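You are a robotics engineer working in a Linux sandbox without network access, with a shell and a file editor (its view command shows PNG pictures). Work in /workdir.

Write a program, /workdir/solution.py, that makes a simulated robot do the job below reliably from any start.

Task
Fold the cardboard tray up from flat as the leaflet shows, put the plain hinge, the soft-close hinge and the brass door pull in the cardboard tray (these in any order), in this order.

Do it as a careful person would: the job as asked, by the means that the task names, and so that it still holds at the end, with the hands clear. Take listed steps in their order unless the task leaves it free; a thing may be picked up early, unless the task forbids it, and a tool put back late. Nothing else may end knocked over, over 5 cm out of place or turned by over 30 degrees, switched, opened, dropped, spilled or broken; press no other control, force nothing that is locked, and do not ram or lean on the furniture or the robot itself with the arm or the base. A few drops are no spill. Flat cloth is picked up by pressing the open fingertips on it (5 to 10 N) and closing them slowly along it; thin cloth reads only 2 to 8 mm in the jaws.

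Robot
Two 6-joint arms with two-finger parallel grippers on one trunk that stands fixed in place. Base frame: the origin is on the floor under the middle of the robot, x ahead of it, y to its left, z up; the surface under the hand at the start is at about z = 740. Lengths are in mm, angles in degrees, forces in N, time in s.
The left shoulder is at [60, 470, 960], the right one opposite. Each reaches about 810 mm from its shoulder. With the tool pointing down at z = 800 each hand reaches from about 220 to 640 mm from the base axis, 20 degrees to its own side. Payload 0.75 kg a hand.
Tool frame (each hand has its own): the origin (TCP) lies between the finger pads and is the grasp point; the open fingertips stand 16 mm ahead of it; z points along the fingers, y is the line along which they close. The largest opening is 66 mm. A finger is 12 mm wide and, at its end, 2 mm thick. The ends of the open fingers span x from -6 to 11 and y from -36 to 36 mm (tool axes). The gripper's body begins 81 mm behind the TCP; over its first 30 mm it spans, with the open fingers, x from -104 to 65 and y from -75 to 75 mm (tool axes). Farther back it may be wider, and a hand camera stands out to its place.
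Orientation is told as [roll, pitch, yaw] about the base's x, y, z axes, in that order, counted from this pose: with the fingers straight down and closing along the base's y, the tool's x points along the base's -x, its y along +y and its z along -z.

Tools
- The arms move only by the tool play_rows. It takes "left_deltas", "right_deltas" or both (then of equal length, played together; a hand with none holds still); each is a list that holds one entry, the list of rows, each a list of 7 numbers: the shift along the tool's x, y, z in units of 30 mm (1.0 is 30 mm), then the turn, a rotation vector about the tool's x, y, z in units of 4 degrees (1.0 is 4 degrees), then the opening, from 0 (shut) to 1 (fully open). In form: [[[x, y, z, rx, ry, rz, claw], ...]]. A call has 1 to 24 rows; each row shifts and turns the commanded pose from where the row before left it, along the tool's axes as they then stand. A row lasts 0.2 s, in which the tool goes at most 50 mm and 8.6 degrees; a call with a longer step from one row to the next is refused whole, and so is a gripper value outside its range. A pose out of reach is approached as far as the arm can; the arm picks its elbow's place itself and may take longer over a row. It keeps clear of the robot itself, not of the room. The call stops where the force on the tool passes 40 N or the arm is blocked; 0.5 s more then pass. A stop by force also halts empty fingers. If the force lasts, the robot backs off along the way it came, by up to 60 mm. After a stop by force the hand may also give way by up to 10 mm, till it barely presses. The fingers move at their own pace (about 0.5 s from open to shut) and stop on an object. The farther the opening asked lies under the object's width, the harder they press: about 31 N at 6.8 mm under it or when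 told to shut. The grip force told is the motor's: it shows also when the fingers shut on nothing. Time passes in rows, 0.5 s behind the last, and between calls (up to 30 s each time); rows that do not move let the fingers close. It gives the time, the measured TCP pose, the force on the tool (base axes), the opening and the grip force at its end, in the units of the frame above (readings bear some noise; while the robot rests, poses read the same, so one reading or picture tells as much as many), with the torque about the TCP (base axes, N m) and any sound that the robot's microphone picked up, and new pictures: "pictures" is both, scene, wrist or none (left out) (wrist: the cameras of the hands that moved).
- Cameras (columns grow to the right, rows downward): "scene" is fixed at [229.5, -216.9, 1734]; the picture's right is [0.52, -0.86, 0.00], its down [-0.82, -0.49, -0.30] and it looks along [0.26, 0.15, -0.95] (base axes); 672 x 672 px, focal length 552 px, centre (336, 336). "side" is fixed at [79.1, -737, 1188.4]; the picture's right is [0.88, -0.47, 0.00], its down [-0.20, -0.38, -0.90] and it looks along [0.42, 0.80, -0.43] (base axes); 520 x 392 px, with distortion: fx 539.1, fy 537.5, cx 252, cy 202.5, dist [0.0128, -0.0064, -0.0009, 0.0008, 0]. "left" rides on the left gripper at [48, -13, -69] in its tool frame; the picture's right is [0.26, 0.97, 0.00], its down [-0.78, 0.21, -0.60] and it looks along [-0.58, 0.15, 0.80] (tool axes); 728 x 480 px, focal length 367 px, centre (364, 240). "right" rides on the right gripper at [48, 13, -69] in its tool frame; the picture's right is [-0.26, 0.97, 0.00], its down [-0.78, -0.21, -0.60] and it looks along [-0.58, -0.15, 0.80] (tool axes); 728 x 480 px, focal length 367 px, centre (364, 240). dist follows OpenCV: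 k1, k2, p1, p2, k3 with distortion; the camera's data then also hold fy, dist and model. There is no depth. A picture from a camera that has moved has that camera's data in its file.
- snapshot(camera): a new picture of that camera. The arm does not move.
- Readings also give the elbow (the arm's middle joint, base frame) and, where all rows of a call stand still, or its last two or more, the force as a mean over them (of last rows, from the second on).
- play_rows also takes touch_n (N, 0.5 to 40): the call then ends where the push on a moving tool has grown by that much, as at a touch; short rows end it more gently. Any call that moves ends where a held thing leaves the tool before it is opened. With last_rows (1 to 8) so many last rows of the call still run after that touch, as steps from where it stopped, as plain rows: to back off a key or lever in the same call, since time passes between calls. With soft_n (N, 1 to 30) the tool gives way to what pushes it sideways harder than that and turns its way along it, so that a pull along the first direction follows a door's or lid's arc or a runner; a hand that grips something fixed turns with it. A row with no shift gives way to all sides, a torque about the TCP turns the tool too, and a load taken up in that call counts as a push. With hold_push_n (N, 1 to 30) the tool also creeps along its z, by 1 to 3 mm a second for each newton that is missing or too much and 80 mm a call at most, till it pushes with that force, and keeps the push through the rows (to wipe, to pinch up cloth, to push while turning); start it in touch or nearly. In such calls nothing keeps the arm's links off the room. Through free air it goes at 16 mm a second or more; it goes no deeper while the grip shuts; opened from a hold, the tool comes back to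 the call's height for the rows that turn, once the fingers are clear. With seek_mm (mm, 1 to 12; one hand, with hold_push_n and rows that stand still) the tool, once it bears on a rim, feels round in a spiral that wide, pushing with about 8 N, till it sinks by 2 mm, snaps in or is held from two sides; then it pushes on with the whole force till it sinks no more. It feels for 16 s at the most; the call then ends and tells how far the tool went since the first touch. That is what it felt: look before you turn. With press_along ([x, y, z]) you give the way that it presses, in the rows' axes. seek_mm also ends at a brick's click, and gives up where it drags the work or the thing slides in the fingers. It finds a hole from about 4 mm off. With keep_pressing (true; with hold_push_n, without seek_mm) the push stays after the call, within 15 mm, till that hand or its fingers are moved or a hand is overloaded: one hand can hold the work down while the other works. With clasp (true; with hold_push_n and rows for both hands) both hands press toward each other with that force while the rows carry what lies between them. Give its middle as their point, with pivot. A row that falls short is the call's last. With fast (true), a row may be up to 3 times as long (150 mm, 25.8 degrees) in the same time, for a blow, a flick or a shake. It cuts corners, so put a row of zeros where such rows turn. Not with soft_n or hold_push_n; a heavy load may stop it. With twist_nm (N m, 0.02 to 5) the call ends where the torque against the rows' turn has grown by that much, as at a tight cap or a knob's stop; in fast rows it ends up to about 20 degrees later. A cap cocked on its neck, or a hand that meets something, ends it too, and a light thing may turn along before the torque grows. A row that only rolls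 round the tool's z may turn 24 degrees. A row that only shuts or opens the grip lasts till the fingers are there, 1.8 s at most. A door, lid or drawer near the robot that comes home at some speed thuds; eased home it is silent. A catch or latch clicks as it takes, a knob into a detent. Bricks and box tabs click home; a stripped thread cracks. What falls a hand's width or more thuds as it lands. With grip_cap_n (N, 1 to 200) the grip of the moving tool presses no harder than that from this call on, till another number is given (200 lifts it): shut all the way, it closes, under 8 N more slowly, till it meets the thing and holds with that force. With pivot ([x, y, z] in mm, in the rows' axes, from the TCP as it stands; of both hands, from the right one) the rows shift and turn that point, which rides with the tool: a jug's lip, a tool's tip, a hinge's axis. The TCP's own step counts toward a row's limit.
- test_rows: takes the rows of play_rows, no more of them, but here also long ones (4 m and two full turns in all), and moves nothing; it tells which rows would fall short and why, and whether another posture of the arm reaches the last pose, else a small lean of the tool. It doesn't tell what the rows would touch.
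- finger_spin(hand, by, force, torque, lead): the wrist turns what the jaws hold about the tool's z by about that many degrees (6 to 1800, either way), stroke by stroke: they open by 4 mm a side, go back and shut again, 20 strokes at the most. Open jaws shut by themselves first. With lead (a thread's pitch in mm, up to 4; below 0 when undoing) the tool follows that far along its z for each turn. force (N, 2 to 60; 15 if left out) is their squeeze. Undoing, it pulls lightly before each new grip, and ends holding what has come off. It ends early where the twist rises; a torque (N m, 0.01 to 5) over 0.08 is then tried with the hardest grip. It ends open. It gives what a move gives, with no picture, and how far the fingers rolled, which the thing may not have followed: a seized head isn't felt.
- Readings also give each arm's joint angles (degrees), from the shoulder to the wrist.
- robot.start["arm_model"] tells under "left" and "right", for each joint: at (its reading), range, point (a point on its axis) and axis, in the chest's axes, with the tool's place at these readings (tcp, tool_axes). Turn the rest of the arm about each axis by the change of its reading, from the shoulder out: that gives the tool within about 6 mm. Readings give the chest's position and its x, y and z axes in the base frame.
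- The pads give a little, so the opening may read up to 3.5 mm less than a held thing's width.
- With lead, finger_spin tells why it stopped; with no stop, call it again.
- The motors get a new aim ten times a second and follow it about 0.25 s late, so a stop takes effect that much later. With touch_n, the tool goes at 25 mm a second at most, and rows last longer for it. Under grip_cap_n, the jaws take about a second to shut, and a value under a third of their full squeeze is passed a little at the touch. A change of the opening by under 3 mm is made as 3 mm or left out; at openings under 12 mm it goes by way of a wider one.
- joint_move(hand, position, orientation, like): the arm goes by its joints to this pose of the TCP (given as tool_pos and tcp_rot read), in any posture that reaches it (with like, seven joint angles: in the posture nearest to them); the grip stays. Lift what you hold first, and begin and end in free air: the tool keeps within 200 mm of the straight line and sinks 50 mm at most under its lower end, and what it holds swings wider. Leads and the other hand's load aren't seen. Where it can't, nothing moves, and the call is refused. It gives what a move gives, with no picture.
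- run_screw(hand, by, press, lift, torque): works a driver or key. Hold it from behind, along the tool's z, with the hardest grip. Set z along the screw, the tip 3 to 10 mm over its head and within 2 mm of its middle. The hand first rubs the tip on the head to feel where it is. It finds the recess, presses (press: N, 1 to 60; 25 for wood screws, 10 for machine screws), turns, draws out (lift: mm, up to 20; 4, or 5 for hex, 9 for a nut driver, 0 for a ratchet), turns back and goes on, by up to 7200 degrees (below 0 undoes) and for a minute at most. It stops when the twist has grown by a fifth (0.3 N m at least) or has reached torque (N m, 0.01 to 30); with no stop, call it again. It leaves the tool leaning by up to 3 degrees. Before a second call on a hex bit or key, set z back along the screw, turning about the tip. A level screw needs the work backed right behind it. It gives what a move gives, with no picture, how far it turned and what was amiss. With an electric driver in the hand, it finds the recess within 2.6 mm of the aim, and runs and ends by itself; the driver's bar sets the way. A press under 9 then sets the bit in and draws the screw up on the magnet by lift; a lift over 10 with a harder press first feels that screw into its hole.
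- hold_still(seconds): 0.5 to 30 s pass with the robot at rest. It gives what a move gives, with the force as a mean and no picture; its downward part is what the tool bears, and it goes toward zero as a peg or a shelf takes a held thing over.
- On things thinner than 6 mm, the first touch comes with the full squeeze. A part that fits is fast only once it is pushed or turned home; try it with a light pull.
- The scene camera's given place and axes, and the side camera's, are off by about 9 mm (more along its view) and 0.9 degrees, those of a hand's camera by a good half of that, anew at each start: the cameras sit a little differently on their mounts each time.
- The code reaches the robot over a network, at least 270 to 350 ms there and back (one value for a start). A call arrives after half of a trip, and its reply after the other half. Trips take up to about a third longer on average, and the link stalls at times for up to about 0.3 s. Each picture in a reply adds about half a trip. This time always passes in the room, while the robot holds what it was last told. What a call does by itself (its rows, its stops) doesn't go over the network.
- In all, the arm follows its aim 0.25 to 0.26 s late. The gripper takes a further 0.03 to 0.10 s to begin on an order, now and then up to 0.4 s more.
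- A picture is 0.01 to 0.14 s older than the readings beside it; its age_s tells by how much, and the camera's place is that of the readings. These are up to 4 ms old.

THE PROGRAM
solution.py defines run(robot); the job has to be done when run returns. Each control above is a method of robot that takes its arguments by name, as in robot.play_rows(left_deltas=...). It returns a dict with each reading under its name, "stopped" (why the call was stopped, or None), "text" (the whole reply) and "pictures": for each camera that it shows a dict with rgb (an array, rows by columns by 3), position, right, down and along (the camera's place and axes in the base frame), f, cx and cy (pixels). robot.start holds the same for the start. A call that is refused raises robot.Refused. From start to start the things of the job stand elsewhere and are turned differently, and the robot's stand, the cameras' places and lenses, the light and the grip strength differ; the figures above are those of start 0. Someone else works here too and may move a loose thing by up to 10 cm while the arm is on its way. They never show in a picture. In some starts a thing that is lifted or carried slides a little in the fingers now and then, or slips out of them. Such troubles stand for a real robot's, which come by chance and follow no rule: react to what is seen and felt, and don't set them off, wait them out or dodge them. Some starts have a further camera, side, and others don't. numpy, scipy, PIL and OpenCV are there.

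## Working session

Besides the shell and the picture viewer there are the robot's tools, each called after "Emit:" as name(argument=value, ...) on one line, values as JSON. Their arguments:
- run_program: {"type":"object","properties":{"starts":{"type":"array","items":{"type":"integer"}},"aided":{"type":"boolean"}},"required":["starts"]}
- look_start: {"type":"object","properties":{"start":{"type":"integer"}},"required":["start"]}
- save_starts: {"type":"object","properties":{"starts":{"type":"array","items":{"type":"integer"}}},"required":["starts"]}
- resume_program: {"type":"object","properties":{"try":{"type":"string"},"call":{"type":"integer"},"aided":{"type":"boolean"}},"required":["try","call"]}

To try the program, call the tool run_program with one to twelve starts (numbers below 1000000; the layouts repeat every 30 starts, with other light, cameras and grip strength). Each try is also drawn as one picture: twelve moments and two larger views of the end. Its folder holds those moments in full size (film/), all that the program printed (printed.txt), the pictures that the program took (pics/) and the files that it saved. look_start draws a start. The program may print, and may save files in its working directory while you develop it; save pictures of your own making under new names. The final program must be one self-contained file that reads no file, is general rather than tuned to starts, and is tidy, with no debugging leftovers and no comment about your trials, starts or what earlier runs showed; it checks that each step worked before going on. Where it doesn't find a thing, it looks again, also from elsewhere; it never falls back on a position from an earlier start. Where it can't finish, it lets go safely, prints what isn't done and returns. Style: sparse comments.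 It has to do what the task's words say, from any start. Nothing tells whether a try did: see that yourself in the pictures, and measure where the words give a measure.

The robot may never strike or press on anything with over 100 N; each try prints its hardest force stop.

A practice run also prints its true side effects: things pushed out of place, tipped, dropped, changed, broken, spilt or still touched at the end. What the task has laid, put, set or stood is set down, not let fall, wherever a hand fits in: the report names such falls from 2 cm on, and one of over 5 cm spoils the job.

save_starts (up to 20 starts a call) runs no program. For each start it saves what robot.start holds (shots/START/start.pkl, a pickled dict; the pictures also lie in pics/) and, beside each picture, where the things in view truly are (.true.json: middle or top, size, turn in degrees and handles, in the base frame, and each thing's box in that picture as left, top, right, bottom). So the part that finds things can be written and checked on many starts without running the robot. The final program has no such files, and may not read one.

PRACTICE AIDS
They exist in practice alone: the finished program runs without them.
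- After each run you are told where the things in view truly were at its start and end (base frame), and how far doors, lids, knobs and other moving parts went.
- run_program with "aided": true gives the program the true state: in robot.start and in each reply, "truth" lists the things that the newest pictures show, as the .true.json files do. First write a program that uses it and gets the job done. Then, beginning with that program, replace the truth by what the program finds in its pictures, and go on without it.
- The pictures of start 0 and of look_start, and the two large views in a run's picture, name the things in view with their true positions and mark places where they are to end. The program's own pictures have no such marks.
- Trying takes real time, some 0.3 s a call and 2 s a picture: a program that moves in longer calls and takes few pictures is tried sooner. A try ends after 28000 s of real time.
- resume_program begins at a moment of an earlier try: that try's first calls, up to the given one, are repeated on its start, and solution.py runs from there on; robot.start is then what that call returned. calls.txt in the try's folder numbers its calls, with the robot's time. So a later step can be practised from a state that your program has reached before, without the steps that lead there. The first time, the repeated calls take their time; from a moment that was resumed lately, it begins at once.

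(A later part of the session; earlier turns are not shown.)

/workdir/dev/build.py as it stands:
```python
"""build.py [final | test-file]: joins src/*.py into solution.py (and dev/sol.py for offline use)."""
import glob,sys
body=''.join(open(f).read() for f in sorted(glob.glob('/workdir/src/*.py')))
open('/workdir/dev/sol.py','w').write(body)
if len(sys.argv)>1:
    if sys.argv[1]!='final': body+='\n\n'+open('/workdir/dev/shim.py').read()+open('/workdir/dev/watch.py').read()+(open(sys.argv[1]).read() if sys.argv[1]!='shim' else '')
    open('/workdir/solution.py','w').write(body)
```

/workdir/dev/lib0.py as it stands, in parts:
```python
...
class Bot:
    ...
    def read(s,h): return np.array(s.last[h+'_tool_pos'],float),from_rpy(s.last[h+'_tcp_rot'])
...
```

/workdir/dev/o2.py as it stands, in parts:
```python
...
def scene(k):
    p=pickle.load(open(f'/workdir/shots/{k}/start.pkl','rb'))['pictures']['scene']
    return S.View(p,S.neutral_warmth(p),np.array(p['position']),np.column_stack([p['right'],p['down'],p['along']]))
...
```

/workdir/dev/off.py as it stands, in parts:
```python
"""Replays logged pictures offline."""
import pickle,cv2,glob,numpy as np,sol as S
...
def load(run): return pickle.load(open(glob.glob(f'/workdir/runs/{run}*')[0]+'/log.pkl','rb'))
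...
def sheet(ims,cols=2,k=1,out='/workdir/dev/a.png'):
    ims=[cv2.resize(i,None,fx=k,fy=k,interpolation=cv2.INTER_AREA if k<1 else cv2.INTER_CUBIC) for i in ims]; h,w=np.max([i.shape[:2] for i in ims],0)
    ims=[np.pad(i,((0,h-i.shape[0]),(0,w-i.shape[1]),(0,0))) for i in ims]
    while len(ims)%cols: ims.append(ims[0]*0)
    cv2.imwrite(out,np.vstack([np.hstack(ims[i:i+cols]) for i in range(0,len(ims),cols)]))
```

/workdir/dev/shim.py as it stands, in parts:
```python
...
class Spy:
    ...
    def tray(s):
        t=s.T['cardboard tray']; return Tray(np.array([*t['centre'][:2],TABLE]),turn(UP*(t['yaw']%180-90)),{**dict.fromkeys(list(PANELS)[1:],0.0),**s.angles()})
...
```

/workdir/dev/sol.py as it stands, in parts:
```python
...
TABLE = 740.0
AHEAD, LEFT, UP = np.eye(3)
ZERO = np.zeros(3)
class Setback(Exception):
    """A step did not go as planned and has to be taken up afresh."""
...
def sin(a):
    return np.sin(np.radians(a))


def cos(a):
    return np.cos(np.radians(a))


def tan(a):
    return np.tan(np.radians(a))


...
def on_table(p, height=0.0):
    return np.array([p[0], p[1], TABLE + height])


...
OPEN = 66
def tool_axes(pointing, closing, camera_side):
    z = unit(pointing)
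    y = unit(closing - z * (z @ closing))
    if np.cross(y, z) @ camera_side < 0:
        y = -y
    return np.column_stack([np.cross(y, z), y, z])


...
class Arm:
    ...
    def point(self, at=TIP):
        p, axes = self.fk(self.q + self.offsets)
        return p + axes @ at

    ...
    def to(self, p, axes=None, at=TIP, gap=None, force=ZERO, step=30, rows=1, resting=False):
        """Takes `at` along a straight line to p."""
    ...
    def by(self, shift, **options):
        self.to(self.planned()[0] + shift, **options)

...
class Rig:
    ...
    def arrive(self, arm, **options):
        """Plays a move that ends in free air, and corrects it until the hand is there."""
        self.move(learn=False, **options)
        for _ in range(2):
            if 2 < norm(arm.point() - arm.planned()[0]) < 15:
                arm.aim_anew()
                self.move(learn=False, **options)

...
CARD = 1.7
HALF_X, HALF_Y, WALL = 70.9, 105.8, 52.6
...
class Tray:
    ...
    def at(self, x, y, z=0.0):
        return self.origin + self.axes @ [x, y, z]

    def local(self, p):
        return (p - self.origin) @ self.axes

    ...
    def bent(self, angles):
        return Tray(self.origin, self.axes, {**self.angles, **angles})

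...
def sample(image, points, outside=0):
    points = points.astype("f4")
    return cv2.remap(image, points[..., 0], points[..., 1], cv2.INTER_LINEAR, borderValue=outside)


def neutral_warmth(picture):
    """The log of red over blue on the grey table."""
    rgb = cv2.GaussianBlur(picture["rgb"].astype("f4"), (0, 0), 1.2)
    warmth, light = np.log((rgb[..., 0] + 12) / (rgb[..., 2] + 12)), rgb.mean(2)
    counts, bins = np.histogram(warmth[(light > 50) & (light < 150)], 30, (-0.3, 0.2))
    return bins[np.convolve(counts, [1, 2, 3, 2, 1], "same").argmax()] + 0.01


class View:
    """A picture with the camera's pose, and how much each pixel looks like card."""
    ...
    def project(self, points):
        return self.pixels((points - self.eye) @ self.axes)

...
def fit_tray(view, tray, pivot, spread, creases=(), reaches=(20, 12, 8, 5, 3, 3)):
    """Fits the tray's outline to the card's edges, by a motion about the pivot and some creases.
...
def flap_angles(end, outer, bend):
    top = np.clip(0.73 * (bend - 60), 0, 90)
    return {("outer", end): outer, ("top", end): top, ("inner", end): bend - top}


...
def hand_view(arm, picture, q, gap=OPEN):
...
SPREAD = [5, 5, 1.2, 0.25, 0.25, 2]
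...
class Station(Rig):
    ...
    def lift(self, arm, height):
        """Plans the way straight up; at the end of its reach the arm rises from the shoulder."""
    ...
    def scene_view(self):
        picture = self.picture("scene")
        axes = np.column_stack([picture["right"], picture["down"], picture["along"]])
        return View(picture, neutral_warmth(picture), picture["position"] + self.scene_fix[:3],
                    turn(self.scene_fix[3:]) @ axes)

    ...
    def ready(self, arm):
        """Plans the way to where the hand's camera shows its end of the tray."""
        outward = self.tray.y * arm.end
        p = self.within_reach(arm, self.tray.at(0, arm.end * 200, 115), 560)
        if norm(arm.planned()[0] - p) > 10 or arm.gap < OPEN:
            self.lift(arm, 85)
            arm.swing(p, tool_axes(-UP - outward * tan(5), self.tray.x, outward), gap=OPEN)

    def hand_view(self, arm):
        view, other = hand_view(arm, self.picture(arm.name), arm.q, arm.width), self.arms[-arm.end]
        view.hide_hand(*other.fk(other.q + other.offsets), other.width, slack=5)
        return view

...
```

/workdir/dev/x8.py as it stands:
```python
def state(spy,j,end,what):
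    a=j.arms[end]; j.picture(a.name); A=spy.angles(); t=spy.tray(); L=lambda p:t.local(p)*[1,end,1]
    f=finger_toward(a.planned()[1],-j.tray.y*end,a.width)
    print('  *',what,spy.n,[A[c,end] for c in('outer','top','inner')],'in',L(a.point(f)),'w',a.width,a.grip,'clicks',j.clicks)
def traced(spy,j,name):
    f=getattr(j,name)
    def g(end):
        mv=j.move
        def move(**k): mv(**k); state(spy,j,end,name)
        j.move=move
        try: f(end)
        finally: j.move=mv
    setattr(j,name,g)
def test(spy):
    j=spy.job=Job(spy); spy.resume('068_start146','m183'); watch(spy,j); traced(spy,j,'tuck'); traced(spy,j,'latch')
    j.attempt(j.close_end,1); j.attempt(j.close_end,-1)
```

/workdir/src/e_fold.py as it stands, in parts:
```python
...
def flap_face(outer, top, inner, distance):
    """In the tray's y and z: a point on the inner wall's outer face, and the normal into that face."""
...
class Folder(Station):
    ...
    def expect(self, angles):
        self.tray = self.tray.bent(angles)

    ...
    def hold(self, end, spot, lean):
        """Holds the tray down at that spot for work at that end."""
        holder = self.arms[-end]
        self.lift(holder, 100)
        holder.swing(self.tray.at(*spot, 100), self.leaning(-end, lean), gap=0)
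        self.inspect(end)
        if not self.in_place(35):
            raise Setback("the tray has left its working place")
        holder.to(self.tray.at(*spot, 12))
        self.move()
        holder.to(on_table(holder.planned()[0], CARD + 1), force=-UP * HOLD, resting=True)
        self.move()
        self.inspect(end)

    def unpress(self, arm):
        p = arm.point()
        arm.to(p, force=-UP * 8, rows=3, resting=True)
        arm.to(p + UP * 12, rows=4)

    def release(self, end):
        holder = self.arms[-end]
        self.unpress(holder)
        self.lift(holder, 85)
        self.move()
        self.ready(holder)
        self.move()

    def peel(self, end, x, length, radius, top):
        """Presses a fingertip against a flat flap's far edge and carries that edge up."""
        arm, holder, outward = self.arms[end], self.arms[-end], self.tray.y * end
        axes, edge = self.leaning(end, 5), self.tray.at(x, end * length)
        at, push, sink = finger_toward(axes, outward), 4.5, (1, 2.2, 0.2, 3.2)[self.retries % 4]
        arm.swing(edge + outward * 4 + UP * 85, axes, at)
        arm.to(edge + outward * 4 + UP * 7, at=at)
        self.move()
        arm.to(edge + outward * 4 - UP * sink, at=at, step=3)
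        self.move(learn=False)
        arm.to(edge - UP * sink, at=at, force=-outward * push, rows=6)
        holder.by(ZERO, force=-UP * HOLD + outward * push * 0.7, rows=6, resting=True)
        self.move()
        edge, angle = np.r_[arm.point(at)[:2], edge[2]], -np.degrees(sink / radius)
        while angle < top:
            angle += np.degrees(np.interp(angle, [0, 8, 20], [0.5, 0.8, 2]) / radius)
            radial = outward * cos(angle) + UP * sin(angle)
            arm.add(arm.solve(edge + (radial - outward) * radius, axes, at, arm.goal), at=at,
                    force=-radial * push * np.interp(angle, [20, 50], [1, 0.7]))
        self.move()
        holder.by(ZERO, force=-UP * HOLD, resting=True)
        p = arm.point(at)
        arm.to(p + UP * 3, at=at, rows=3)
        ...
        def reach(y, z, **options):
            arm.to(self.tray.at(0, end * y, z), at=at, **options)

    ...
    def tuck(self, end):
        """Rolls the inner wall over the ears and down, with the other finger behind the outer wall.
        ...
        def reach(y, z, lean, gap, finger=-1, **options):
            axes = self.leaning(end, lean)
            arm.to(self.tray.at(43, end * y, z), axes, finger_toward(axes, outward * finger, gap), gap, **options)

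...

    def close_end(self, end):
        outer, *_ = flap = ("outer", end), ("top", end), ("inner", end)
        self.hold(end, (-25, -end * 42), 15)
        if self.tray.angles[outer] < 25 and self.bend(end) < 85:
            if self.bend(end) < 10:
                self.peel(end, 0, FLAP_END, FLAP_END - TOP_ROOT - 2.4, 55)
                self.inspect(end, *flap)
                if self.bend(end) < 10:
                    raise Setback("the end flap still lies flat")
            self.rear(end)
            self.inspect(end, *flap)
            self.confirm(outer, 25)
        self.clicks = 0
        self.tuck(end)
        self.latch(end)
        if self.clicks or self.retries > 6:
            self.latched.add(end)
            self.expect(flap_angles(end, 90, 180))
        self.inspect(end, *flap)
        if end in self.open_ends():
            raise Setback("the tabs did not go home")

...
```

```bash
cd /workdir; python3 - <<'E'
p='src/e_fold.py'; s=open(p).read()
def rep(a,b):
    global s
    assert s.count(a)==1,a
    s=s.replace(a,b)
a=s.index("        self.move()\n        for outer, bend in stages:"); b=s.index("    def close_end")
s=s[:a]+'''        self.move()
        self.expect(flap_angles(end, 50, 105))
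        for outer, bend in stages:
            top, lean = np.clip(bend - 128, 8, 54), np.clip(170 - bend, 0, 25)
            # The finger goes deep and closes while rising, which keeps the tabs from jamming on the floor.
            p, normal = flap_face(outer, top, bend - top, np.interp(bend, [120, 150, 172], [30, 41, 32]))
            gap = (HALF_Y + CARD / 2 - p[0]) / cos(lean) + np.interp(bend, [60, 100], [16, 0])
            reach(*p, lean, min(gap, OPEN) if outer == 90 else OPEN, step=8, rows=1 + (bend > 150),
                  force=(outward * normal[0] * (bend < 90) + UP * normal[1] * (bend < 150)) * 1.1)
        self.move(learn=False)
        if arm.point()[2] > TABLE + 38:
            raise Setback("the inner wall did not go down")

    def squeeze(self, end):
        """Squeezes the tucked wall flat, which brings its tabs over their slots, and keeps a light pinch on it."""
        arm = self.arms[end]
        for _ in range(4):
            arm.by(ZERO, gap=0, rows=5)
            self.move(learn=False)
            flat = arm.width < 7
            arm.by(UP * (0 if flat else 3), gap=arm.width + 4, rows=3)
            if flat:
                break
        else:
            raise Setback("the inner wall does not close up")
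        arm.by(ZERO, force=-UP * 3, rows=2)
        self.move()
        arm.by(ZERO, gap=0, force=-UP * 3, rows=6)
        self.move(grip_cap_n=6)

    def latch(self, end):
        """The holder moves to the ridge of the pinched wall and presses the tabs home."""
        arm, holder, outward = self.arms[end], self.arms[-end], self.tray.y * end
        pointing = -UP + (self.tray.x * sin(58) + outward * cos(58)) * tan(35)
        ridge = self.tray.at(-52, end * 103, 55)
        pinched = self.tray.bent({("outer", end): 90, ("top", end): 65, ("inner", end): 114})
        self.unpress(holder)
        self.lift(holder, 78)
        holder.to(ridge - outward * 90 + UP * 20, tool_axes(pointing, np.cross(pointing, outward), -outward))
        for offset, force in ((0.5, 19), (-2.5, 22), (3.5, 22), (0.5, 25)):
            if self.clicks:
                break
            holder.to(ridge + UP * 20)
            self.move()
            seen, share, _ = fit_tray(self.hand_view(holder), pinched, ridge, SPREAD, [("wall", -1)],
                                      (45, 30, 20, 12, 8, 5, 3, 3))
            if share > 0.5:
                ridge, pinched = on_table(seen.at(*pinched.local(ridge)), 55), seen
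            holder.to(ridge + outward * offset + UP * 8, step=8)
            self.arrive(holder)
            holder.by(-UP * 8, step=3)
            holder.by(ZERO, force=-UP * force, rows=8, resting=True)
            self.move()
            self.unpress(holder)
            self.move()
        holder.by(UP * 10 - outward * 90)
        self.move()
        arm.by(ZERO, gap=OPEN, rows=4)
        self.lift(arm, 100)
        self.move(grip_cap_n=200)
        self.ready(holder)

'''+s[b:]
rep("        self.tuck(end)\n","        self.tuck(end)\n        self.squeeze(end)\n")
open(p,'w').write(s)
p='dev/x8.py'; s=open(p).read()
rep("traced(spy,j,'latch')","traced(spy,j,'latch'); traced(spy,j,'squeeze')")
rep("'clicks',j.clicks)","'hold',L(j.arms[-end].point()),'z',spy.T['cardboard tray']['centre'][2],'c',j.clicks)")
open(p,'w').write(s)
E
cd dev; python3 build.py x8.py
```

```text
(no output)
```

Emit:
resume_program(try="068_start146", call=183, aided=true)

```text
start 146: the program ran to its end; ended at 760 s after 99 calls; force stops 0; side effects: none; picture: runs/071_start146/film.png
truly, at the start (base frame, mm): cardboard tray middle [368.0, -124.0, 741.0], turned 100.0 degrees; plain hinge middle [417.0, -429.0, 750.0], turned 133.0 degrees; cardboard tray inside top [364.0, -125.0, 742.0], turned 100.0 degrees; soft-close hinge middle [616.0, -349.0, 754.0], turned 18.0 degrees; brass door pull middle [561.0, 311.0, 754.0], turned 139.0 degrees; cardboard tray right outer wall middle [346.0, 6.0, 741.0], turned to 0.0 degrees (shut 90.0, open 0.0); cardboard tray right wall top middle [341.0, 34.0, 741.0], turned to 0.0 degrees (shut 90.0, open 0.0); cardboard tray left back ear middle [296.0, -273.0, 741.0], turned to 0.0 degrees (shut 90.0, open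 0.0); cardboard tray right inner wall middle [337.0, 61.0, 741.0], turned to 0.0 degrees (shut 90.0, open 0.0); cardboard tray left inner wall middle [399.0, -310.0, 741.0], turned to 0.0 degrees (shut 90.0, open 0.0); cardboard tray left wall top middle [394.0, -282.0, 741.0], turned to 0.0 degrees (shut 90.0, open 0.0); cardboard tray left outer wall middle [390.0, -254.0, 741.0], turned to 0.0 degrees (shut 90.0, open 0.0); cardboard tray right front ear middle [440.0, 25.0, 741.0], turned to 0.0 degrees (shut 90.0, open 0.0); cardboard tray right back ear middle [251.0, -7.0, 741.0], turned to 0.0 degrees (shut 90.0, open 0.0); cardboard tray front wall middle [464.0, -108.0, 741.0], turned to 0.0 degrees (shut 90.0, open 0.0); cardboard tray back wall middle [272.0, -140.0, 741.0], turned to 0.0 degrees (shut 90.0, open 0.0)
truly, at the end (base frame, mm): cardboard tray middle [402.0, -2.0, 741.0], turned 82.0 degrees; plain hinge middle [417.0, -429.0, 750.0], turned 133.0 degrees; cardboard tray inside top [398.0, -1.0, 742.0], turned 82.0 degrees; soft-close hinge middle [616.0, -349.0, 754.0], turned 18.0 degrees; brass door pull middle [561.0, 311.0, 754.0], turned 139.0 degrees; cardboard tray right wall top middle [417.0, 101.0, 793.0], turned to 92.1 degrees (shut 90.0, open 0.0); cardboard tray left wall top middle [388.0, -105.0, 793.0], turned to 94.4 degrees (shut 90.0, open 0.0); cardboard tray right outer wall middle [418.0, 103.0, 767.0], turned to 89.5 degrees (shut 90.0, open 0.0); cardboard tray left outer wall middle [387.0, -107.0, 767.0], turned to 89.5 degrees (shut 90.0, open 0.0); cardboard tray right inner wall middle [417.0, 98.0, 767.0], turned to 87.1 degrees (shut 90.0, open 0.0); cardboard tray left inner wall middle [388.0, -102.0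, 767.0], turned to 84.8 degrees (shut 90.0, open 0.0); cardboard tray left back ear middle [348.0, -99.0, 766.0], turned to 89.6 degrees (shut 90.0, open 0.0); cardboard tray right front ear middle [457.0, 95.0, 766.0], turned to 89.6 degrees (shut 90.0, open 0.0); cardboard tray right back ear middle [378.0, 106.0, 766.0], turned to 89.6 degrees (shut 90.0, open 0.0); cardboard tray left front ear middle [427.0, -110.0, 766.0], turned to 89.6 degrees (shut 90.0, open 0.0); cardboard tray front wall middle [473.0, -12.0, 767.0], turned to 89.2 degrees (shut 90.0, open 0.0)
truly, parts that move: cardboard tray right outer wall turns from 90 (shut) to 0 (open) degrees: 0 at the start, 0 to 90.5 on the way, 89.5 at the end; cardboard tray right wall top turns from 90 (shut) to 0 (open) degrees: 0 at the start, 0 to 101.8 on the way, 92.1 at the end; cardboard tray left back ear turns from 90 (shut) to 0 (open) degrees: 0 at the start, 0 to 93.4 on the way, 89.6 at the end; cardboard tray right inner wall turns from 90 (shut) to 0 (open) degrees: 0 at the start, 0 to 108.2 on the way, 87.1 at the end; cardboard tray left inner wall turns from 90 (shut) to 0 (open) degrees: 0 at the start, 0 to 108.1 on the way, 84.8 at the end; cardboard tray left wall top turns from 90 (shut) to 0 (open) degrees: 0 at the start, 0 to 101.3 on the way, 94.4 at the end; cardboard tray left outer wall turns from 90 (shut) to 0 (open) degrees: 0 at the start, 0 to 90.5 on the way, 89.5 at the end; cardboard tray right front ear turns from 90 (shut) to 0 (open) degrees: 0 at the start, 0 to 90.8 on the way, 89.6 at the end
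```

```bash
cd /workdir/runs; grep -v "left the tool" 071*/log.txt | cut -c1-170
```

```text
look+1 185 s0.96 [-1.5 -0.3  0.2] 0.1 w-85/86 w+84/85 e-+93/94 e++93/91
look+1 188 s0.99 [-1.8 -0.4  0.2] 0.1 w-84/86 w+83/85 e-+93/94 e++93/91
look+1 196 s0.98 [-3.6 -0.1  0.1] -0.4 w-83/86 w+84/85 e-+93/94 e++93/91 t+2/2 i+15/15
look+1 203 s0.91 [-1.4  1.3 -0. ] -0.5 w-83/86 w+82/85 e-+93/93 e++93/89 o+47/49 t+7/48 i+62/20
  * tuck 205 [49.2, 47.8, 19.7] in [ 42.8 179.8  65.3] w 66.0 0.1 hold [-25.3 -46.8   2.6] z 741.0 c 0
  * tuck 208 [89.1, 81.6, 88.8] in [46.  94.8 23. ] w 11.7 11.3 hold [-25.  -46.6   2.3] z 741.0 c 0
  * squeeze 210 [90.3, 72.1, 108.2] in [47.  99.9 24. ] w 5.3 33.4 hold [-24.8 -46.7   2.3] z 741.0 c 0
  * squeeze 212 [90.3, 75.3, 97.4] in [43.8 96.  23.8] w 10.1 5.0 hold [-24.8 -47.4   2.3] z 741.0 c 0
  * squeeze 214 [90.3, 75.3, 97.5] in [43.9 96.  23.8] w 10.1 5.8 hold [-24.8 -47.4   2.2] z 741.0 c 0
  * latch 217 [89.7, 73.7, 106.5] in [ 45.7 100.   23.4] w 6.0 6.7 hold [-52.1 104.2  72.6] z 741.0 c 0
  * latch 220 [89.7, 74.2, 106.1] in [ 45.7 100.   23.4] w 6.0 7.1 hold [-49.6 104.7  61. ] z 741.0 c 0
  * latch 222 [89.7, 74.5, 105.8] in [45.7 99.9 23.4] w 6.0 7.2 hold [-49.6 102.4  57.4] z 741.0 c 0
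  * latch 224 [89.7, 74.8, 105.5] in [45.7 99.9 23.4] w 6.0 6.2 hold [-47.8 103.3  62.8] z 741.0 c 0
  > heard: click, click
  * latch 226 [90.5, 92.6, 87.9] in [45.5 99.7 23. ] w 6.1 7.1 hold [-54.6 101.6  54.3] z 741.0 c 2
  * latch 228 [90.3, 93.6, 86.9] in [45.4 99.7 22.7] w 6.1 7.2 hold [-53.6 101.7  66.2] z 741.0 c 2
  * latch 230 [90.3, 93.6, 86.9] in [45.4 99.7 22.7] w 6.1 7.0 hold [-54.3  12.4  80.3] z 741.0 c 2
  * latch 232 [89.5, 92.3, 86.9] in [43.9 71.1 93.5] w 65.7 0.0 hold [-54.7  11.5  79.8] z 741.0 c 2
look+1 234 s0.96 [-3.4 -0.7 -0.2] -0.7 w-86/87 w+85/87 e-+93/90 e++93/90 o+89/90 t+88/92 i+92/87
== m234 close_end(1,) True
look-1 236 s0.99 [-1.1 -0.3 -0.3] -0.6 w-85/87 w+86/87 e--93/93 e+-93/92
look-1 239 s0.99 [-1.4 -0.3 -0.2] -0.7 w-85/87 w+86/87 e--93/93 e+-94/92
look-1 247 s0.99 [-0.2  0.1 -0.3] -0.7 w-85/87 w+86/87 e--93/93 e+-93/92 i-13/13
look-1 254 s0.94 [ 1.6 -1.4  0.1] -0.7 w-86/87 w+84/87 e--93/89 e+-93/89 o-47/48 t-8/53 i-63/17
  * tuck 256 [48.5, 52.6, 16.6] in [ 40.8 180.6  66.8] w 65.9 0.0 hold [-23.6 -46.7   2.9] z 741.0 c 0
  * tuck 260 [89.4, 74.4, 100.8] in [43.  96.7 21.5] w 9.8 1.1 hold [-23.5 -47.2   2.9] z 741.0 c 0
  * squeeze 262 [90.0, 72.1, 108.1] in [ 44.3 100.7  21.4] w 5.3 33.0 hold [-22.9 -46.1   3.1] z 741.0 c 0
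  * squeeze 264 [89.4, 74.6, 100.5] in [43.7 96.8 20.8] w 9.4 2.7 hold [-22.9 -47.    3.1] z 741.0 c 0
  * squeeze 266 [89.7, 73.5, 106.8] in [43.1 99.7 20.5] w 6.0 7.2 hold [-23.8 -47.    3.1] z 741.0 c 0
  * latch 269 [89.7, 75.6, 104.7] in [ 42.8 100.7  20.5] w 6.0 7.2 hold [-54.2  99.7  72. ] z 741.0 c 0
  * latch 272 [89.7, 75.7, 104.7] in [ 42.8 100.7  20.6] w 6.0 7.3 hold [-47.1 106.3  62.2] z 741.0 c 0
  > heard: click, click
  * latch 274 [90.5, 95.8, 84.7] in [ 43.2 100.   20.5] w 6.1 7.3 hold [-46.5 105.2  56.9] z 741.0 c 2
  * latch 276 [90.2, 95.8, 84.7] in [ 43.1 100.   20.4] w 6.0 7.7 hold [-45.5 102.9  61.5] z 741.0 c 2
  * latch 278 [90.0, 95.8, 84.7] in [ 43.  100.   20.4] w 6.0 7.4 hold [-43.8  12.1  78.7] z 741.0 c 2
  * latch 280 [89.5, 94.4, 84.8] in [43.9 67.6 94.1] w 66.0 0.1 hold [-44.5  11.5  78.9] z 741.0 c 2
look-1 282 s0.99 [-0.6 -0.2 -0.1] -0.7 w-87/89 w+88/89 e--93/90 e+-93/90 o-89/90 t-88/94 i-92/85
== m282 close_end(-1,) True
```

```bash
cd /workdir/dev; python3 build.py; cat > o27.py <<'E'
from off import *
ims=[]
for k in range(30):
    st=pickle.load(open(f'/workdir/shots/{k}/start.pkl','rb')); p=st['pictures']['scene']
    v=S.View(p,S.neutral_warmth(p),np.array(p['position']),np.column_stack([p['right'],p['down'],p['along']]))
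    xs=np.arange(400,149,-2.); ys=np.arange(500,-501,-3.); g=np.stack(np.broadcast_arrays(xs[:,None],ys[None],740.),-1)
    im=S.sample(v.rgb,v.project(g))[...,::-1].clip(0,255).astype('u1').copy(); c=S.sample(v.card,v.project(g))
    im[c>0.5]=im[c>0.5]*[0.3,1,0.3]; cv2.putText(im,str(k),(5,20),0,0.6,(0,255,255),2); ims.append(im)
sheet(ims,4,1)
E
python3 o27.py
```

```text
(no output)
```

View /workdir/dev/a.png

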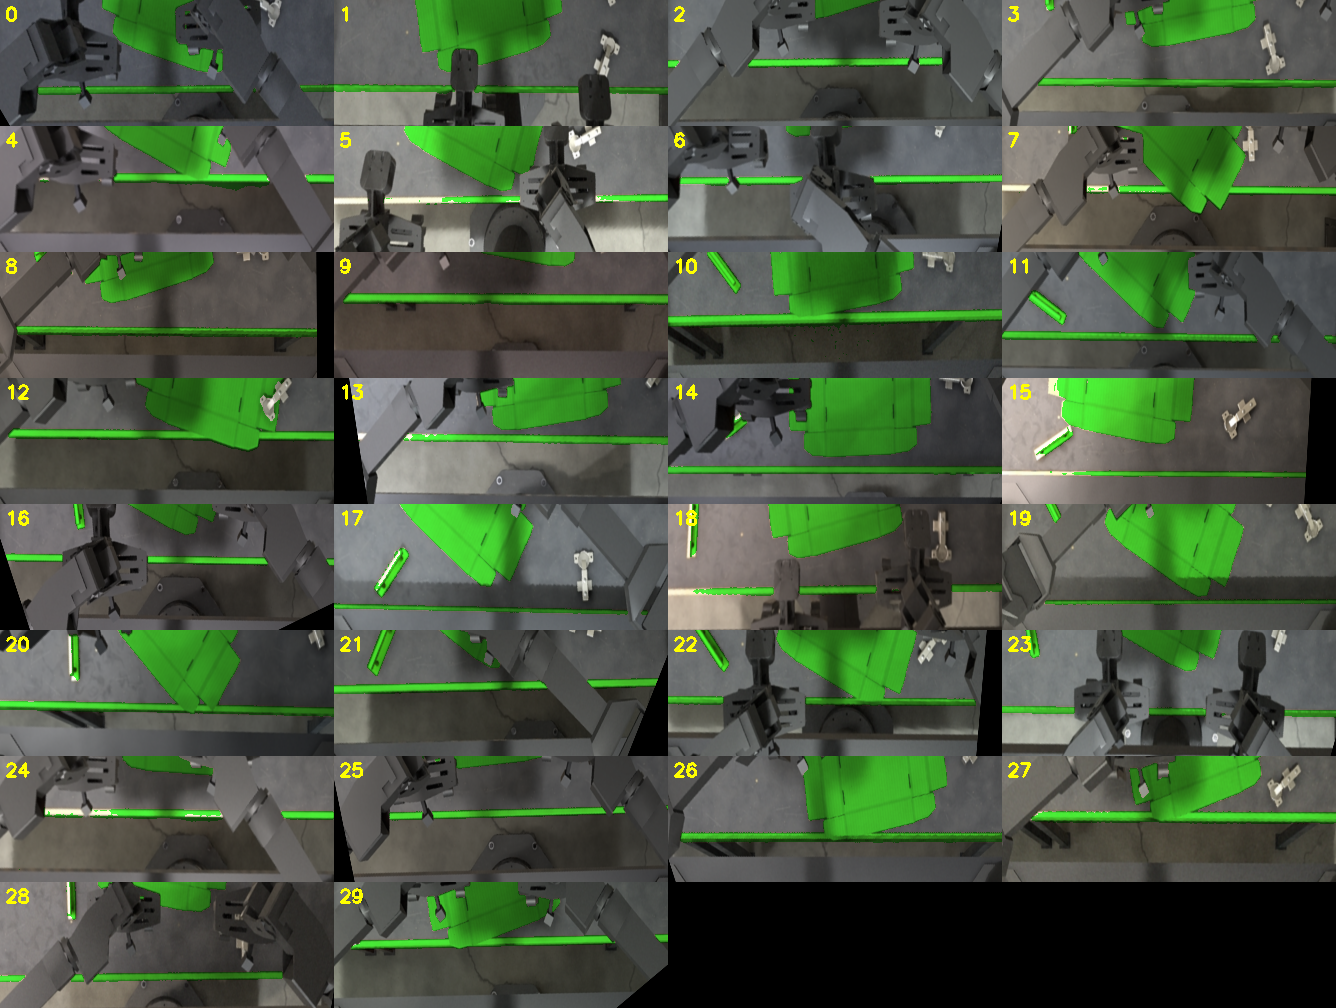

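```bash
cd /workdir; wc -l src/*.py; cat src/e_fold.py
```

```text
  278 src/a_base.py
  268 src/b_vision.py
   92 src/bb_things.py
  102 src/c_calib.py
  136 src/d_station.py
  450 src/e_fold.py
  249 src/f_pack.py
   76 src/g_job.py
 1651 total


# ---------------------------------------------------------------- folding

HOME, HOME_YAW = np.array([402, 0, TABLE]), -7.5
HOLD = 14


def finger_toward(axes, direction, gap=OPEN):
    return fingertip(np.sign(axes[:, 1] @ direction), gap)


def flap_face(outer, top, inner, distance):
    """In the tray's y and z: a point on the inner wall's outer face, and the normal into that face."""
    def along(angle):
        return np.array([cos(angle), sin(angle)])

    last = outer + top + inner
    middle = [HALF_Y, CARD / 2] + 52 * along(outer) + 4.8 * along(outer + top) + distance * along(last)
    return middle - CARD / 2 * along(last + 90), along(last + 90)


class Folder(Station):
    """Folds the tray: one hand holds it down while the other works at its own end."""

    def __init__(self, robot):
        super().__init__(robot)
        self.retries, self.latched = 0, set()

    def leaning(self, end, lean):
        return tool_axes(-UP - end * self.tray.y * tan(lean), self.tray.y, -self.tray.x)

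    def expect(self, angles):
        self.tray = self.tray.bent(angles)

    def confirm(self, crease, least):
        if self.tray.angles[crease] < least:
            raise Setback(f"the {crease[0]} crease stands at only {self.tray.angles[crease]:.0f} degrees")

    def hold(self, end, spot, lean):
        """Holds the tray down at that spot for work at that end."""
        holder = self.arms[-end]
        self.lift(holder, 100)
        holder.swing(self.tray.at(*spot, 100), self.leaning(-end, lean), gap=0)
        self.inspect(end)
        if not self.in_place(35):
            raise Setback("the tray has left its working place")
        holder.to(self.tray.at(*spot, 12))
        self.move()
        holder.to(on_table(holder.planned()[0], CARD + 1), force=-UP * HOLD, resting=True)
        self.move()
        self.inspect(end)

    def unpress(self, arm):
        p = arm.point()
        arm.to(p, force=-UP * 8, rows=3, resting=True)
        arm.to(p + UP * 12, rows=4)

    def release(self, end):
        holder = self.arms[-end]
        self.unpress(holder)
        self.lift(holder, 85)
        self.move()
        self.ready(holder)
        self.move()

    def peel(self, end, x, length, radius, top):
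        """Presses a fingertip against a flat flap's far edge and carries that edge up."""
        arm, holder, outward = self.arms[end], self.arms[-end], self.tray.y * end
        axes, edge = self.leaning(end, 5), self.tray.at(x, end * length)
        at, push, sink = finger_toward(axes, outward), 4.5, (1, 2.2, 0.2, 3.2)[self.retries % 4]
        arm.swing(edge + outward * 4 + UP * 85, axes, at)
        arm.to(edge + outward * 4 + UP * 7, at=at)
        self.move()
        arm.to(edge + outward * 4 - UP * sink, at=at, step=3)
        self.move(learn=False)
        arm.to(edge - UP * sink, at=at, force=-outward * push, rows=6)
        holder.by(ZERO, force=-UP * HOLD + outward * push * 0.7, rows=6, resting=True)
        self.move()
        edge, angle = np.r_[arm.point(at)[:2], edge[2]], -np.degrees(sink / radius)
        while angle < top:
            angle += np.degrees(np.interp(angle, [0, 8, 20], [0.5, 0.8, 2]) / radius)
            radial = outward * cos(angle) + UP * sin(angle)
            arm.add(arm.solve(edge + (radial - outward) * radius, axes, at, arm.goal), at=at,
                    force=-radial * push * np.interp(angle, [20, 50], [1, 0.7]))
        self.move()
        holder.by(ZERO, force=-UP * HOLD, resting=True)
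        p = arm.point(at)
        arm.to(p + UP * 3, at=at, rows=3)
        arm.to(np.r_[(edge + outward * 15)[:2], p[2] + 8], at=at)
        self.move()

    def pinch(self, arm, p, axes, gaps):
        for gap in (*gaps, 0, 0, 0):
            arm.to(p, axes, gap=gap)
        self.move()
        if not 0.3 < arm.width < 6:
            raise Setback("the fingers missed the card")

    def wall_axes(self, side, angle):
        """The directions up a long wall and into the tray from it."""
        across = self.tray.x * side
        return across * cos(angle) + UP * sin(angle), UP * cos(angle) - across * sin(angle)

    def roll(self, side, end):
        """Takes a raised ear and bends its wall up with it."""
        arm, outward, root = self.arms[end], self.tray.y * end, self.tray.at(side * HALF_X, end * EAR_ROOT, CARD / 2)

        def pose(angle):
            up, inward = self.wall_axes(side, angle)
            along = outward * cos(42) + inward * sin(42)
            return root + up * 28 + along * 44, tool_axes(-along * cos(25) - up * sin(25),
                                                          inward * cos(42) - outward * sin(42), self.tray.x * side)

        p, axes = pose(0)
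        lower = finger_toward(axes, -UP)
        under = np.r_[(p + axes @ (lower - TIP))[:2], root[2] + 5]
        arm.swing(under + outward * 35 + UP * 50, axes, lower)
        arm.to(under + outward * 35, at=lower)
        self.move()
        arm.to(under, at=lower, step=10)
        self.move()
        self.pinch(arm, p, axes, (50, 34, 18))
        for angle in range(5, 61, 5):
            arm.to(*pose(angle), force=self.wall_axes(side, angle)[1] * 1.5)
        self.move()
        for angle in range(55, 29, -5):
            arm.to(*pose(angle))
        arm.by(ZERO, gap=30, rows=3)
        arm.by(-arm.planned()[1][:, 2] * 45)
        self.move()
        self.expect({("wall", side): 28, ("ear", side, end): 20})

    def flatten(self, side, end):
        """Pushes a bent ear back into line with its wall."""
        arm, outward = self.arms[end], self.tray.y * end
        up, inward = self.wall_axes(side, self.tray.angles["wall", side])
        p = self.tray.at(side * HALF_X, end * (EAR_ROOT + 50), CARD / 2) + up * 22
        arm.swing(p + inward * 50, tool_axes(-UP - outward * tan(15), self.tray.x, outward), gap=0)
        arm.to(p + inward * 20)
        self.move()
        arm.to(p - inward * 1.5, step=5)
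        arm.by(ZERO, rows=8)
        self.move(learn=False)
        arm.to(p + inward * 20, step=8)
        self.expect({("ear", side, end): 7})

    def start_wall(self, side, end):
        """Gives a long wall enough of a bend for a finger to get under it."""
        wall, ear = ("wall", side), ("ear", side, end)
        self.hold(end, (side * 55, -end * 20), 30)
        if self.tray.angles[wall] < 15:
            if self.tray.angles[ear] < 9:
                self.peel(end, side * 90, EAR_END, EAR_END - EAR_ROOT, 46)
                self.inspect(end, ear)
                self.confirm(ear, 9)
            self.roll(side, end)
            self.inspect(end, wall, ear)
        if self.tray.angles[ear] > 12:
            self.flatten(side, end)
            self.inspect(end, wall, ear)
        self.confirm(wall, 15)
        self.release(end)

    def raise_wall(self, side, end):
        """Bends a long wall well past upright, so that it springs back to upright."""
        arm, wall = self.arms[end], ("wall", side)
        self.hold(end, (-side * 15, -end * 68), 25)
        across, outward, lean = self.tray.x * side, self.tray.y * end, 18 if side > 0 else 14
        axes = tool_axes(-UP - across * tan(lean) - outward * tan(22 if side > 0 else 14), across, outward)
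        at, root = finger_toward(axes, across), self.tray.at(side * HALF_X, end * 65)

        def contact(angle):
            up, inward = self.wall_axes(side, angle)
            along_finger = self.wall_axes(side, max(angle, 85 - lean))[0]
            return root + up * WALL - along_finger * 12 + (UP - inward) * CARD / 2

        arm.swing(root + across * 60 + UP * 85, axes, at)
        arm.to(root + across * 58 + UP * 12, at=at)
        self.move()
        for angle in np.linspace(26, 148, 21):
            push = self.wall_axes(side, angle)[1] * np.interp(angle, [26, 40], [0, 1.8])
            arm.to(contact(angle), at=at, force=push, step=8)
        self.move()
        self.wait(8)
        for angle in np.linspace(148, 70, 6):
            arm.to(contact(angle), at=at)
        self.expect({wall: 85})
        self.inspect(end, wall)
        self.confirm(wall, 78)
        self.release(end)

    def fold_ear(self, side, end):
        """Takes an ear from above and bends it well past square."""
        arm, ear, skew = self.arms[end], ("ear", side, end), 9 if side > 0 else 0
        outward, root = self.tray.y * end, self.tray.at(side * HALF_X, end * EAR_ROOT, CARD / 2)

        def pose(angle, wall=88):
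            up, inward = self.wall_axes(side, wall)
            along, normal = outward * cos(angle) + inward * sin(angle), inward * cos(angle) - outward * sin(angle)
            return root + up * 32 + along * 48, tool_axes(along * tan(skew) - up, normal, along * side)

        start = self.tray.angles[ear]
        p, axes = pose(start)
        arm.swing(p + UP * 50, axes, gap=40)
        self.move()
        arm.to(p, step=15)
        self.move()
        self.pinch(arm, p, axes, (25, 10))
        for angle in np.linspace(start, 157, 28)[1:]:
            arm.to(*pose(angle), force=unit(pose(angle + 1)[0] - pose(angle)[0]) * 0.4)
        self.move()
        self.wait(7)
        for angle in np.linspace(157, 92, 12)[1:]:
            arm.to(*pose(angle))
        arm.by(ZERO, gap=24, rows=3)
        self.expect({ear: 93})
        self.inspect(end, ear)
        self.confirm(ear, 70)

    def fold_ears(self, end):
        self.hold(end, (0, -end * (135 if self.tray.angles["outer", -end] < 8 else 42)), 10)
        for side in (-1, 1):
            if self.tray.angles["ear", side, end] < 70:
                self.fold_ear(side, end)
        self.release(end)

    def rear(self, end):
        """Gets under a peeled end flap, stands it up and bends its inner wall over."""
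        arm, outward, axes = self.arms[end], self.tray.y * end, self.leaning(end, 28)
        at = finger_toward(axes, outward)

        def reach(y, z, **options):
            arm.to(self.tray.at(0, end * y, z), at=at, **options)

        arm.swing(self.tray.at(0, end * 230, 70), axes, at)
        reach(226, 30)
        reach(224, 5, step=10)
        self.move()
        reach(207, 4, step=6)
        for outer, bend in ((3, 15), (20, 28), (45, 35), (70, 38), (90, 40), (90, 60), (90, 80), (90, 100), (90, 115)):
            p, normal = flap_face(outer, bend / 2, bend / 2, 38)
            reach(*p, force=(outward * normal[0] + UP * normal[1]) * (0.5 if bend < 50 else 1.1), step=8)
        self.move()
        self.wait(4)
        for outer, bend in ((90, 90), (88, 62), (70, 58), (45, 55), (30, 50)):
            reach(*flap_face(outer, bend / 2, bend / 2, 38)[0], step=15)
        arm.by(outward * 15 + UP * 75)
        self.move()
        self.expect(flap_angles(end, 50, 64))

    def bend(self, end):
        return self.tray.angles["top", end] + self.tray.angles["inner", end]

    def tuck(self, end):
        """Rolls the inner wall over the ears and down, with the other finger behind the outer wall.

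        A flap that has sprung back from an earlier tuck is first stood up by that other finger.
        """
        arm, outward, outer = self.arms[end], self.tray.y * end, self.tray.angles["outer", end]

        def reach(y, z, lean, gap, finger=-1, **options):
            axes = self.leaning(end, lean)
            arm.to(self.tray.at(43, end * y, z), axes, finger_toward(axes, outward * finger, gap), gap, **options)

        axes = self.leaning(end, 25)
        arm.swing(self.tray.at(43, end * 180, 125), axes, finger_toward(axes, -outward))
        stages = [(90, bend) for bend in (110, 120, 130, 140, 150, 160, 172)]
        if self.bend(end) < 85:
            reach(180, 65, 25, OPEN, step=20)
            stages = [(50, 55), (70, 55), (90, 58), (90, 75), (90, 90), (90, 100)] + stages
        else:
            behind = HALF_Y + 52 * cos(outer) + 8
            reach(behind, 90, 20, OPEN, finger=1)
            reach(behind, 52 * sin(outer) - 10, 20, OPEN, finger=1, step=10)
            reach(HALF_Y + 12, 41, 20, OPEN, finger=1, step=6)
            for gap in (OPEN, 58, 50, 42, 36):
                reach(HALF_Y + 1, 41, 25, gap, finger=1, force=-outward * 1.5, step=4, rows=2)
        self.move()
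        self.expect(flap_angles(end, 50, 105))
        for outer, bend in stages:
            top, lean = np.clip(bend - 128, 8, 54), np.clip(170 - bend, 0, 25)
            # The finger goes deep and closes while rising, which keeps the tabs from jamming on the floor.
            p, normal = flap_face(outer, top, bend - top, np.interp(bend, [120, 150, 172], [30, 41, 32]))
            gap = (HALF_Y + CARD / 2 - p[0]) / cos(lean) + np.interp(bend, [60, 100], [16, 0])
            reach(*p, lean, min(gap, OPEN) if outer == 90 else OPEN, step=8, rows=1 + (bend > 150),
                  force=(outward * normal[0] * (bend < 90) + UP * normal[1] * (bend < 150)) * 1.1)
        self.move(learn=False)
        if arm.point()[2] > TABLE + 38:
            raise Setback("the inner wall did not go down")

    def squeeze(self, end):
        """Squeezes the tucked wall flat, which brings its tabs over their slots, and keeps a light pinch on it."""
        arm = self.arms[end]
        for _ in range(4):
            arm.by(ZERO, gap=0, rows=5)
            self.move(learn=False)
            flat = arm.width < 7
            arm.by(UP * (0 if flat else 3), gap=arm.width + 4, rows=3)
            if flat:
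                break
        else:
            raise Setback("the inner wall does not close up")
        arm.by(ZERO, force=-UP * 3, rows=2)
        self.move()
        arm.by(ZERO, gap=0, force=-UP * 3, rows=6)
        self.move(grip_cap_n=6)

    def latch(self, end):
        """The holder moves to the ridge of the pinched wall and presses the tabs home."""
        arm, holder, outward = self.arms[end], self.arms[-end], self.tray.y * end
        pointing = -UP + (self.tray.x * sin(58) + outward * cos(58)) * tan(35)
        ridge = self.tray.at(-52, end * 103, 55)
        pinched = self.tray.bent({("outer", end): 90, ("top", end): 65, ("inner", end): 114})
        self.unpress(holder)
        self.lift(holder, 78)
        holder.to(ridge - outward * 90 + UP * 20, tool_axes(pointing, np.cross(pointing, outward), -outward))
        for offset, force in ((0.5, 19), (-2.5, 22), (3.5, 22), (0.5, 25)):
            if self.clicks:
                break
            holder.to(ridge + UP * 20)
            self.move()
            seen, share, _ = fit_tray(self.hand_view(holder), pinched, ridge, SPREAD, [("wall", -1)],
                                      (45, 30, 20, 12, 8, 5, 3, 3))
            if share > 0.5:
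                ridge, pinched = on_table(seen.at(*pinched.local(ridge)), 55), seen
            holder.to(ridge + outward * offset + UP * 8, step=8)
            self.arrive(holder)
            holder.by(-UP * 8, step=3)
            holder.by(ZERO, force=-UP * force, rows=8, resting=True)
            self.move()
            self.unpress(holder)
            self.move()
        holder.by(UP * 10 - outward * 90)
        self.move()
        arm.by(ZERO, gap=OPEN, rows=4)
        self.lift(arm, 100)
        self.move(grip_cap_n=200)
        self.ready(holder)

    def close_end(self, end):
        outer, *_ = flap = ("outer", end), ("top", end), ("inner", end)
        self.hold(end, (-25, -end * 42), 15)
        if self.tray.angles[outer] < 25 and self.bend(end) < 85:
            if self.bend(end) < 10:
                self.peel(end, 0, FLAP_END, FLAP_END - TOP_ROOT - 2.4, 55)
                self.inspect(end, *flap)
                if self.bend(end) < 10:
                    raise Setback("the end flap still lies flat")
            self.rear(end)
            self.inspect(end, *flap)
            self.confirm(outer, 25)
        self.clicks = 0
        self.tuck(end)
        self.squeeze(end)
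        self.latch(end)
        if self.clicks or self.retries > 6:
            self.latched.add(end)
            self.expect(flap_angles(end, 90, 180))
        self.inspect(end, *flap)
        if end in self.open_ends():
            raise Setback("the tabs did not go home")

    def open_ends(self):
        return [end for end in self.arms if end not in self.latched or self.tray.angles["outer", end] < 82]

    def next_fold(self):
        """The leaflet's first step that is still to do, with its arguments."""
        angles = self.tray.angles
        if all(angle < 45 for crease, angle in angles.items() if crease[0] == "ear"):
            for side in (-1, 1):
                if angles["wall", side] < 15 or angles["wall", side] < 60 and angles["ear", side, -side] > 15:
                    return self.start_wall, side, -side
            for side in (-1, 1):
                if angles["wall", side] < 78:
                    return self.raise_wall, side, -side
        for end in self.open_ends():
            if min(angles["ear", side, end] for side in (-1, 1)) < 70:
                return self.fold_ears, end
        return self.close_end, self.open_ends()[0]

    def review(self):
        """Looks at every crease afresh."""
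        for end in self.arms:
            self.inspect(end, *[c for c in self.tray.angles if c[0] == "wall" or c[-1] == end])

    def way_home(self):
        return np.r_[(HOME - self.tray.origin)[:2], 0, 0, 0, HOME_YAW - self.tray.yaw]

    def in_place(self, leeway):
        motion = self.way_home()
        return norm(motion[:2]) < leeway and abs(motion[5]) < leeway / 3

    def drag_path(self, end, y, motion):
        """Poses of a fingertip that takes the tray through this motion, or None if they are out of reach."""
        tray, arm = self.tray, self.arms[end]
        stages = [tray.moved(motion * k, tray.origin)
                  for k in np.linspace(0, 1, int((norm(motion[:3]) + 2.5 * abs(motion[5])) / 7) + 2)]
        stances = [(0, 15, 0), (-25, 15, 0), (-25, 15, 40)]
        if max(tray.angles.values()) < 35:
            stances += [(-45, 25, 0), (-45, 25, 40), (-45, 35, 40)]
        for x, lean, spin in stances:
            axes = tray.axes.T @ turn(UP * spin * end) @ self.leaning(end, lean)
            path = [(stage.at(x, end * y, CARD + 1), stage.axes @ axes) for stage in stages]
            if all(arm.reaches(p + UP * height, a) for p, a in (path[0], path[-1]) for height in (0, 90)):
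                return path
        return None

    def drag(self):
        """Slides the tray toward its working place under pressing fingertips; it takes two to turn it."""
        motion = self.way_home()
        spots = {end: 135 if self.tray.angles["outer", end] < 8 else 42 for end in self.arms}
        paths = {self.arms[end]: self.drag_path(end, y, motion) for end, y in spots.items()}
        if not all(paths.values()) or sum(spots.values()) < 150:
            end, motion[5] = (1 if self.tray.origin[1] > 0 else -1), 0
            paths = {self.arms[end]: self.drag_path(end, 42, motion) or self.drag_path(end, spots[end], motion)}
        if not all(paths.values()):
            raise GiveUp("the tray is out of reach")
        for arm, ((p, axes), *_) in paths.items():
            arm.swing(p + UP * 90, axes, gap=0)
            arm.to(p + UP * 10)
        self.move()
        for arm, path in paths.items():
            arm.to(path[0][0], force=-UP * 8, resting=True)
        self.move()
        for arm, path in paths.items():
            for (before, _), (p, axes) in zip(path, path[1:]):
                arm.add(arm.solve(p, axes, TIP, arm.goal), force=-UP * 8 + unit(p - before) * 3.2)
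        self.move()
        for arm in paths:
            self.unpress(arm)
        self.move()

    def tug(self, end, motion):
        """Slides the finished tray through a motion by an end wall."""
        arm, tray = self.arms[end], self.tray
        axes = tray.axes.T @ self.leaning(end, 0)
        stages = [tray.moved(motion * k, tray.origin) for k in np.linspace(0, 1, 5)]
        path = [(stage.at(0, end * 103, 36), stage.axes @ axes) for stage in stages]
        arm.swing(path[0][0] + UP * 90, path[0][1], gap=36)
        arm.to(path[0][0] + UP * 35)
        self.arrive(arm)
        arm.to(path[0][0], step=12)
        arm.by(ZERO, gap=0, rows=6)
        for pose in path[1:]:
            arm.to(*pose, step=8)
        self.move(learn=False, grip_cap_n=12)
        arm.by(ZERO, gap=30, rows=4)
        self.lift(arm, 130)
        self.move(grip_cap_n=200)
```

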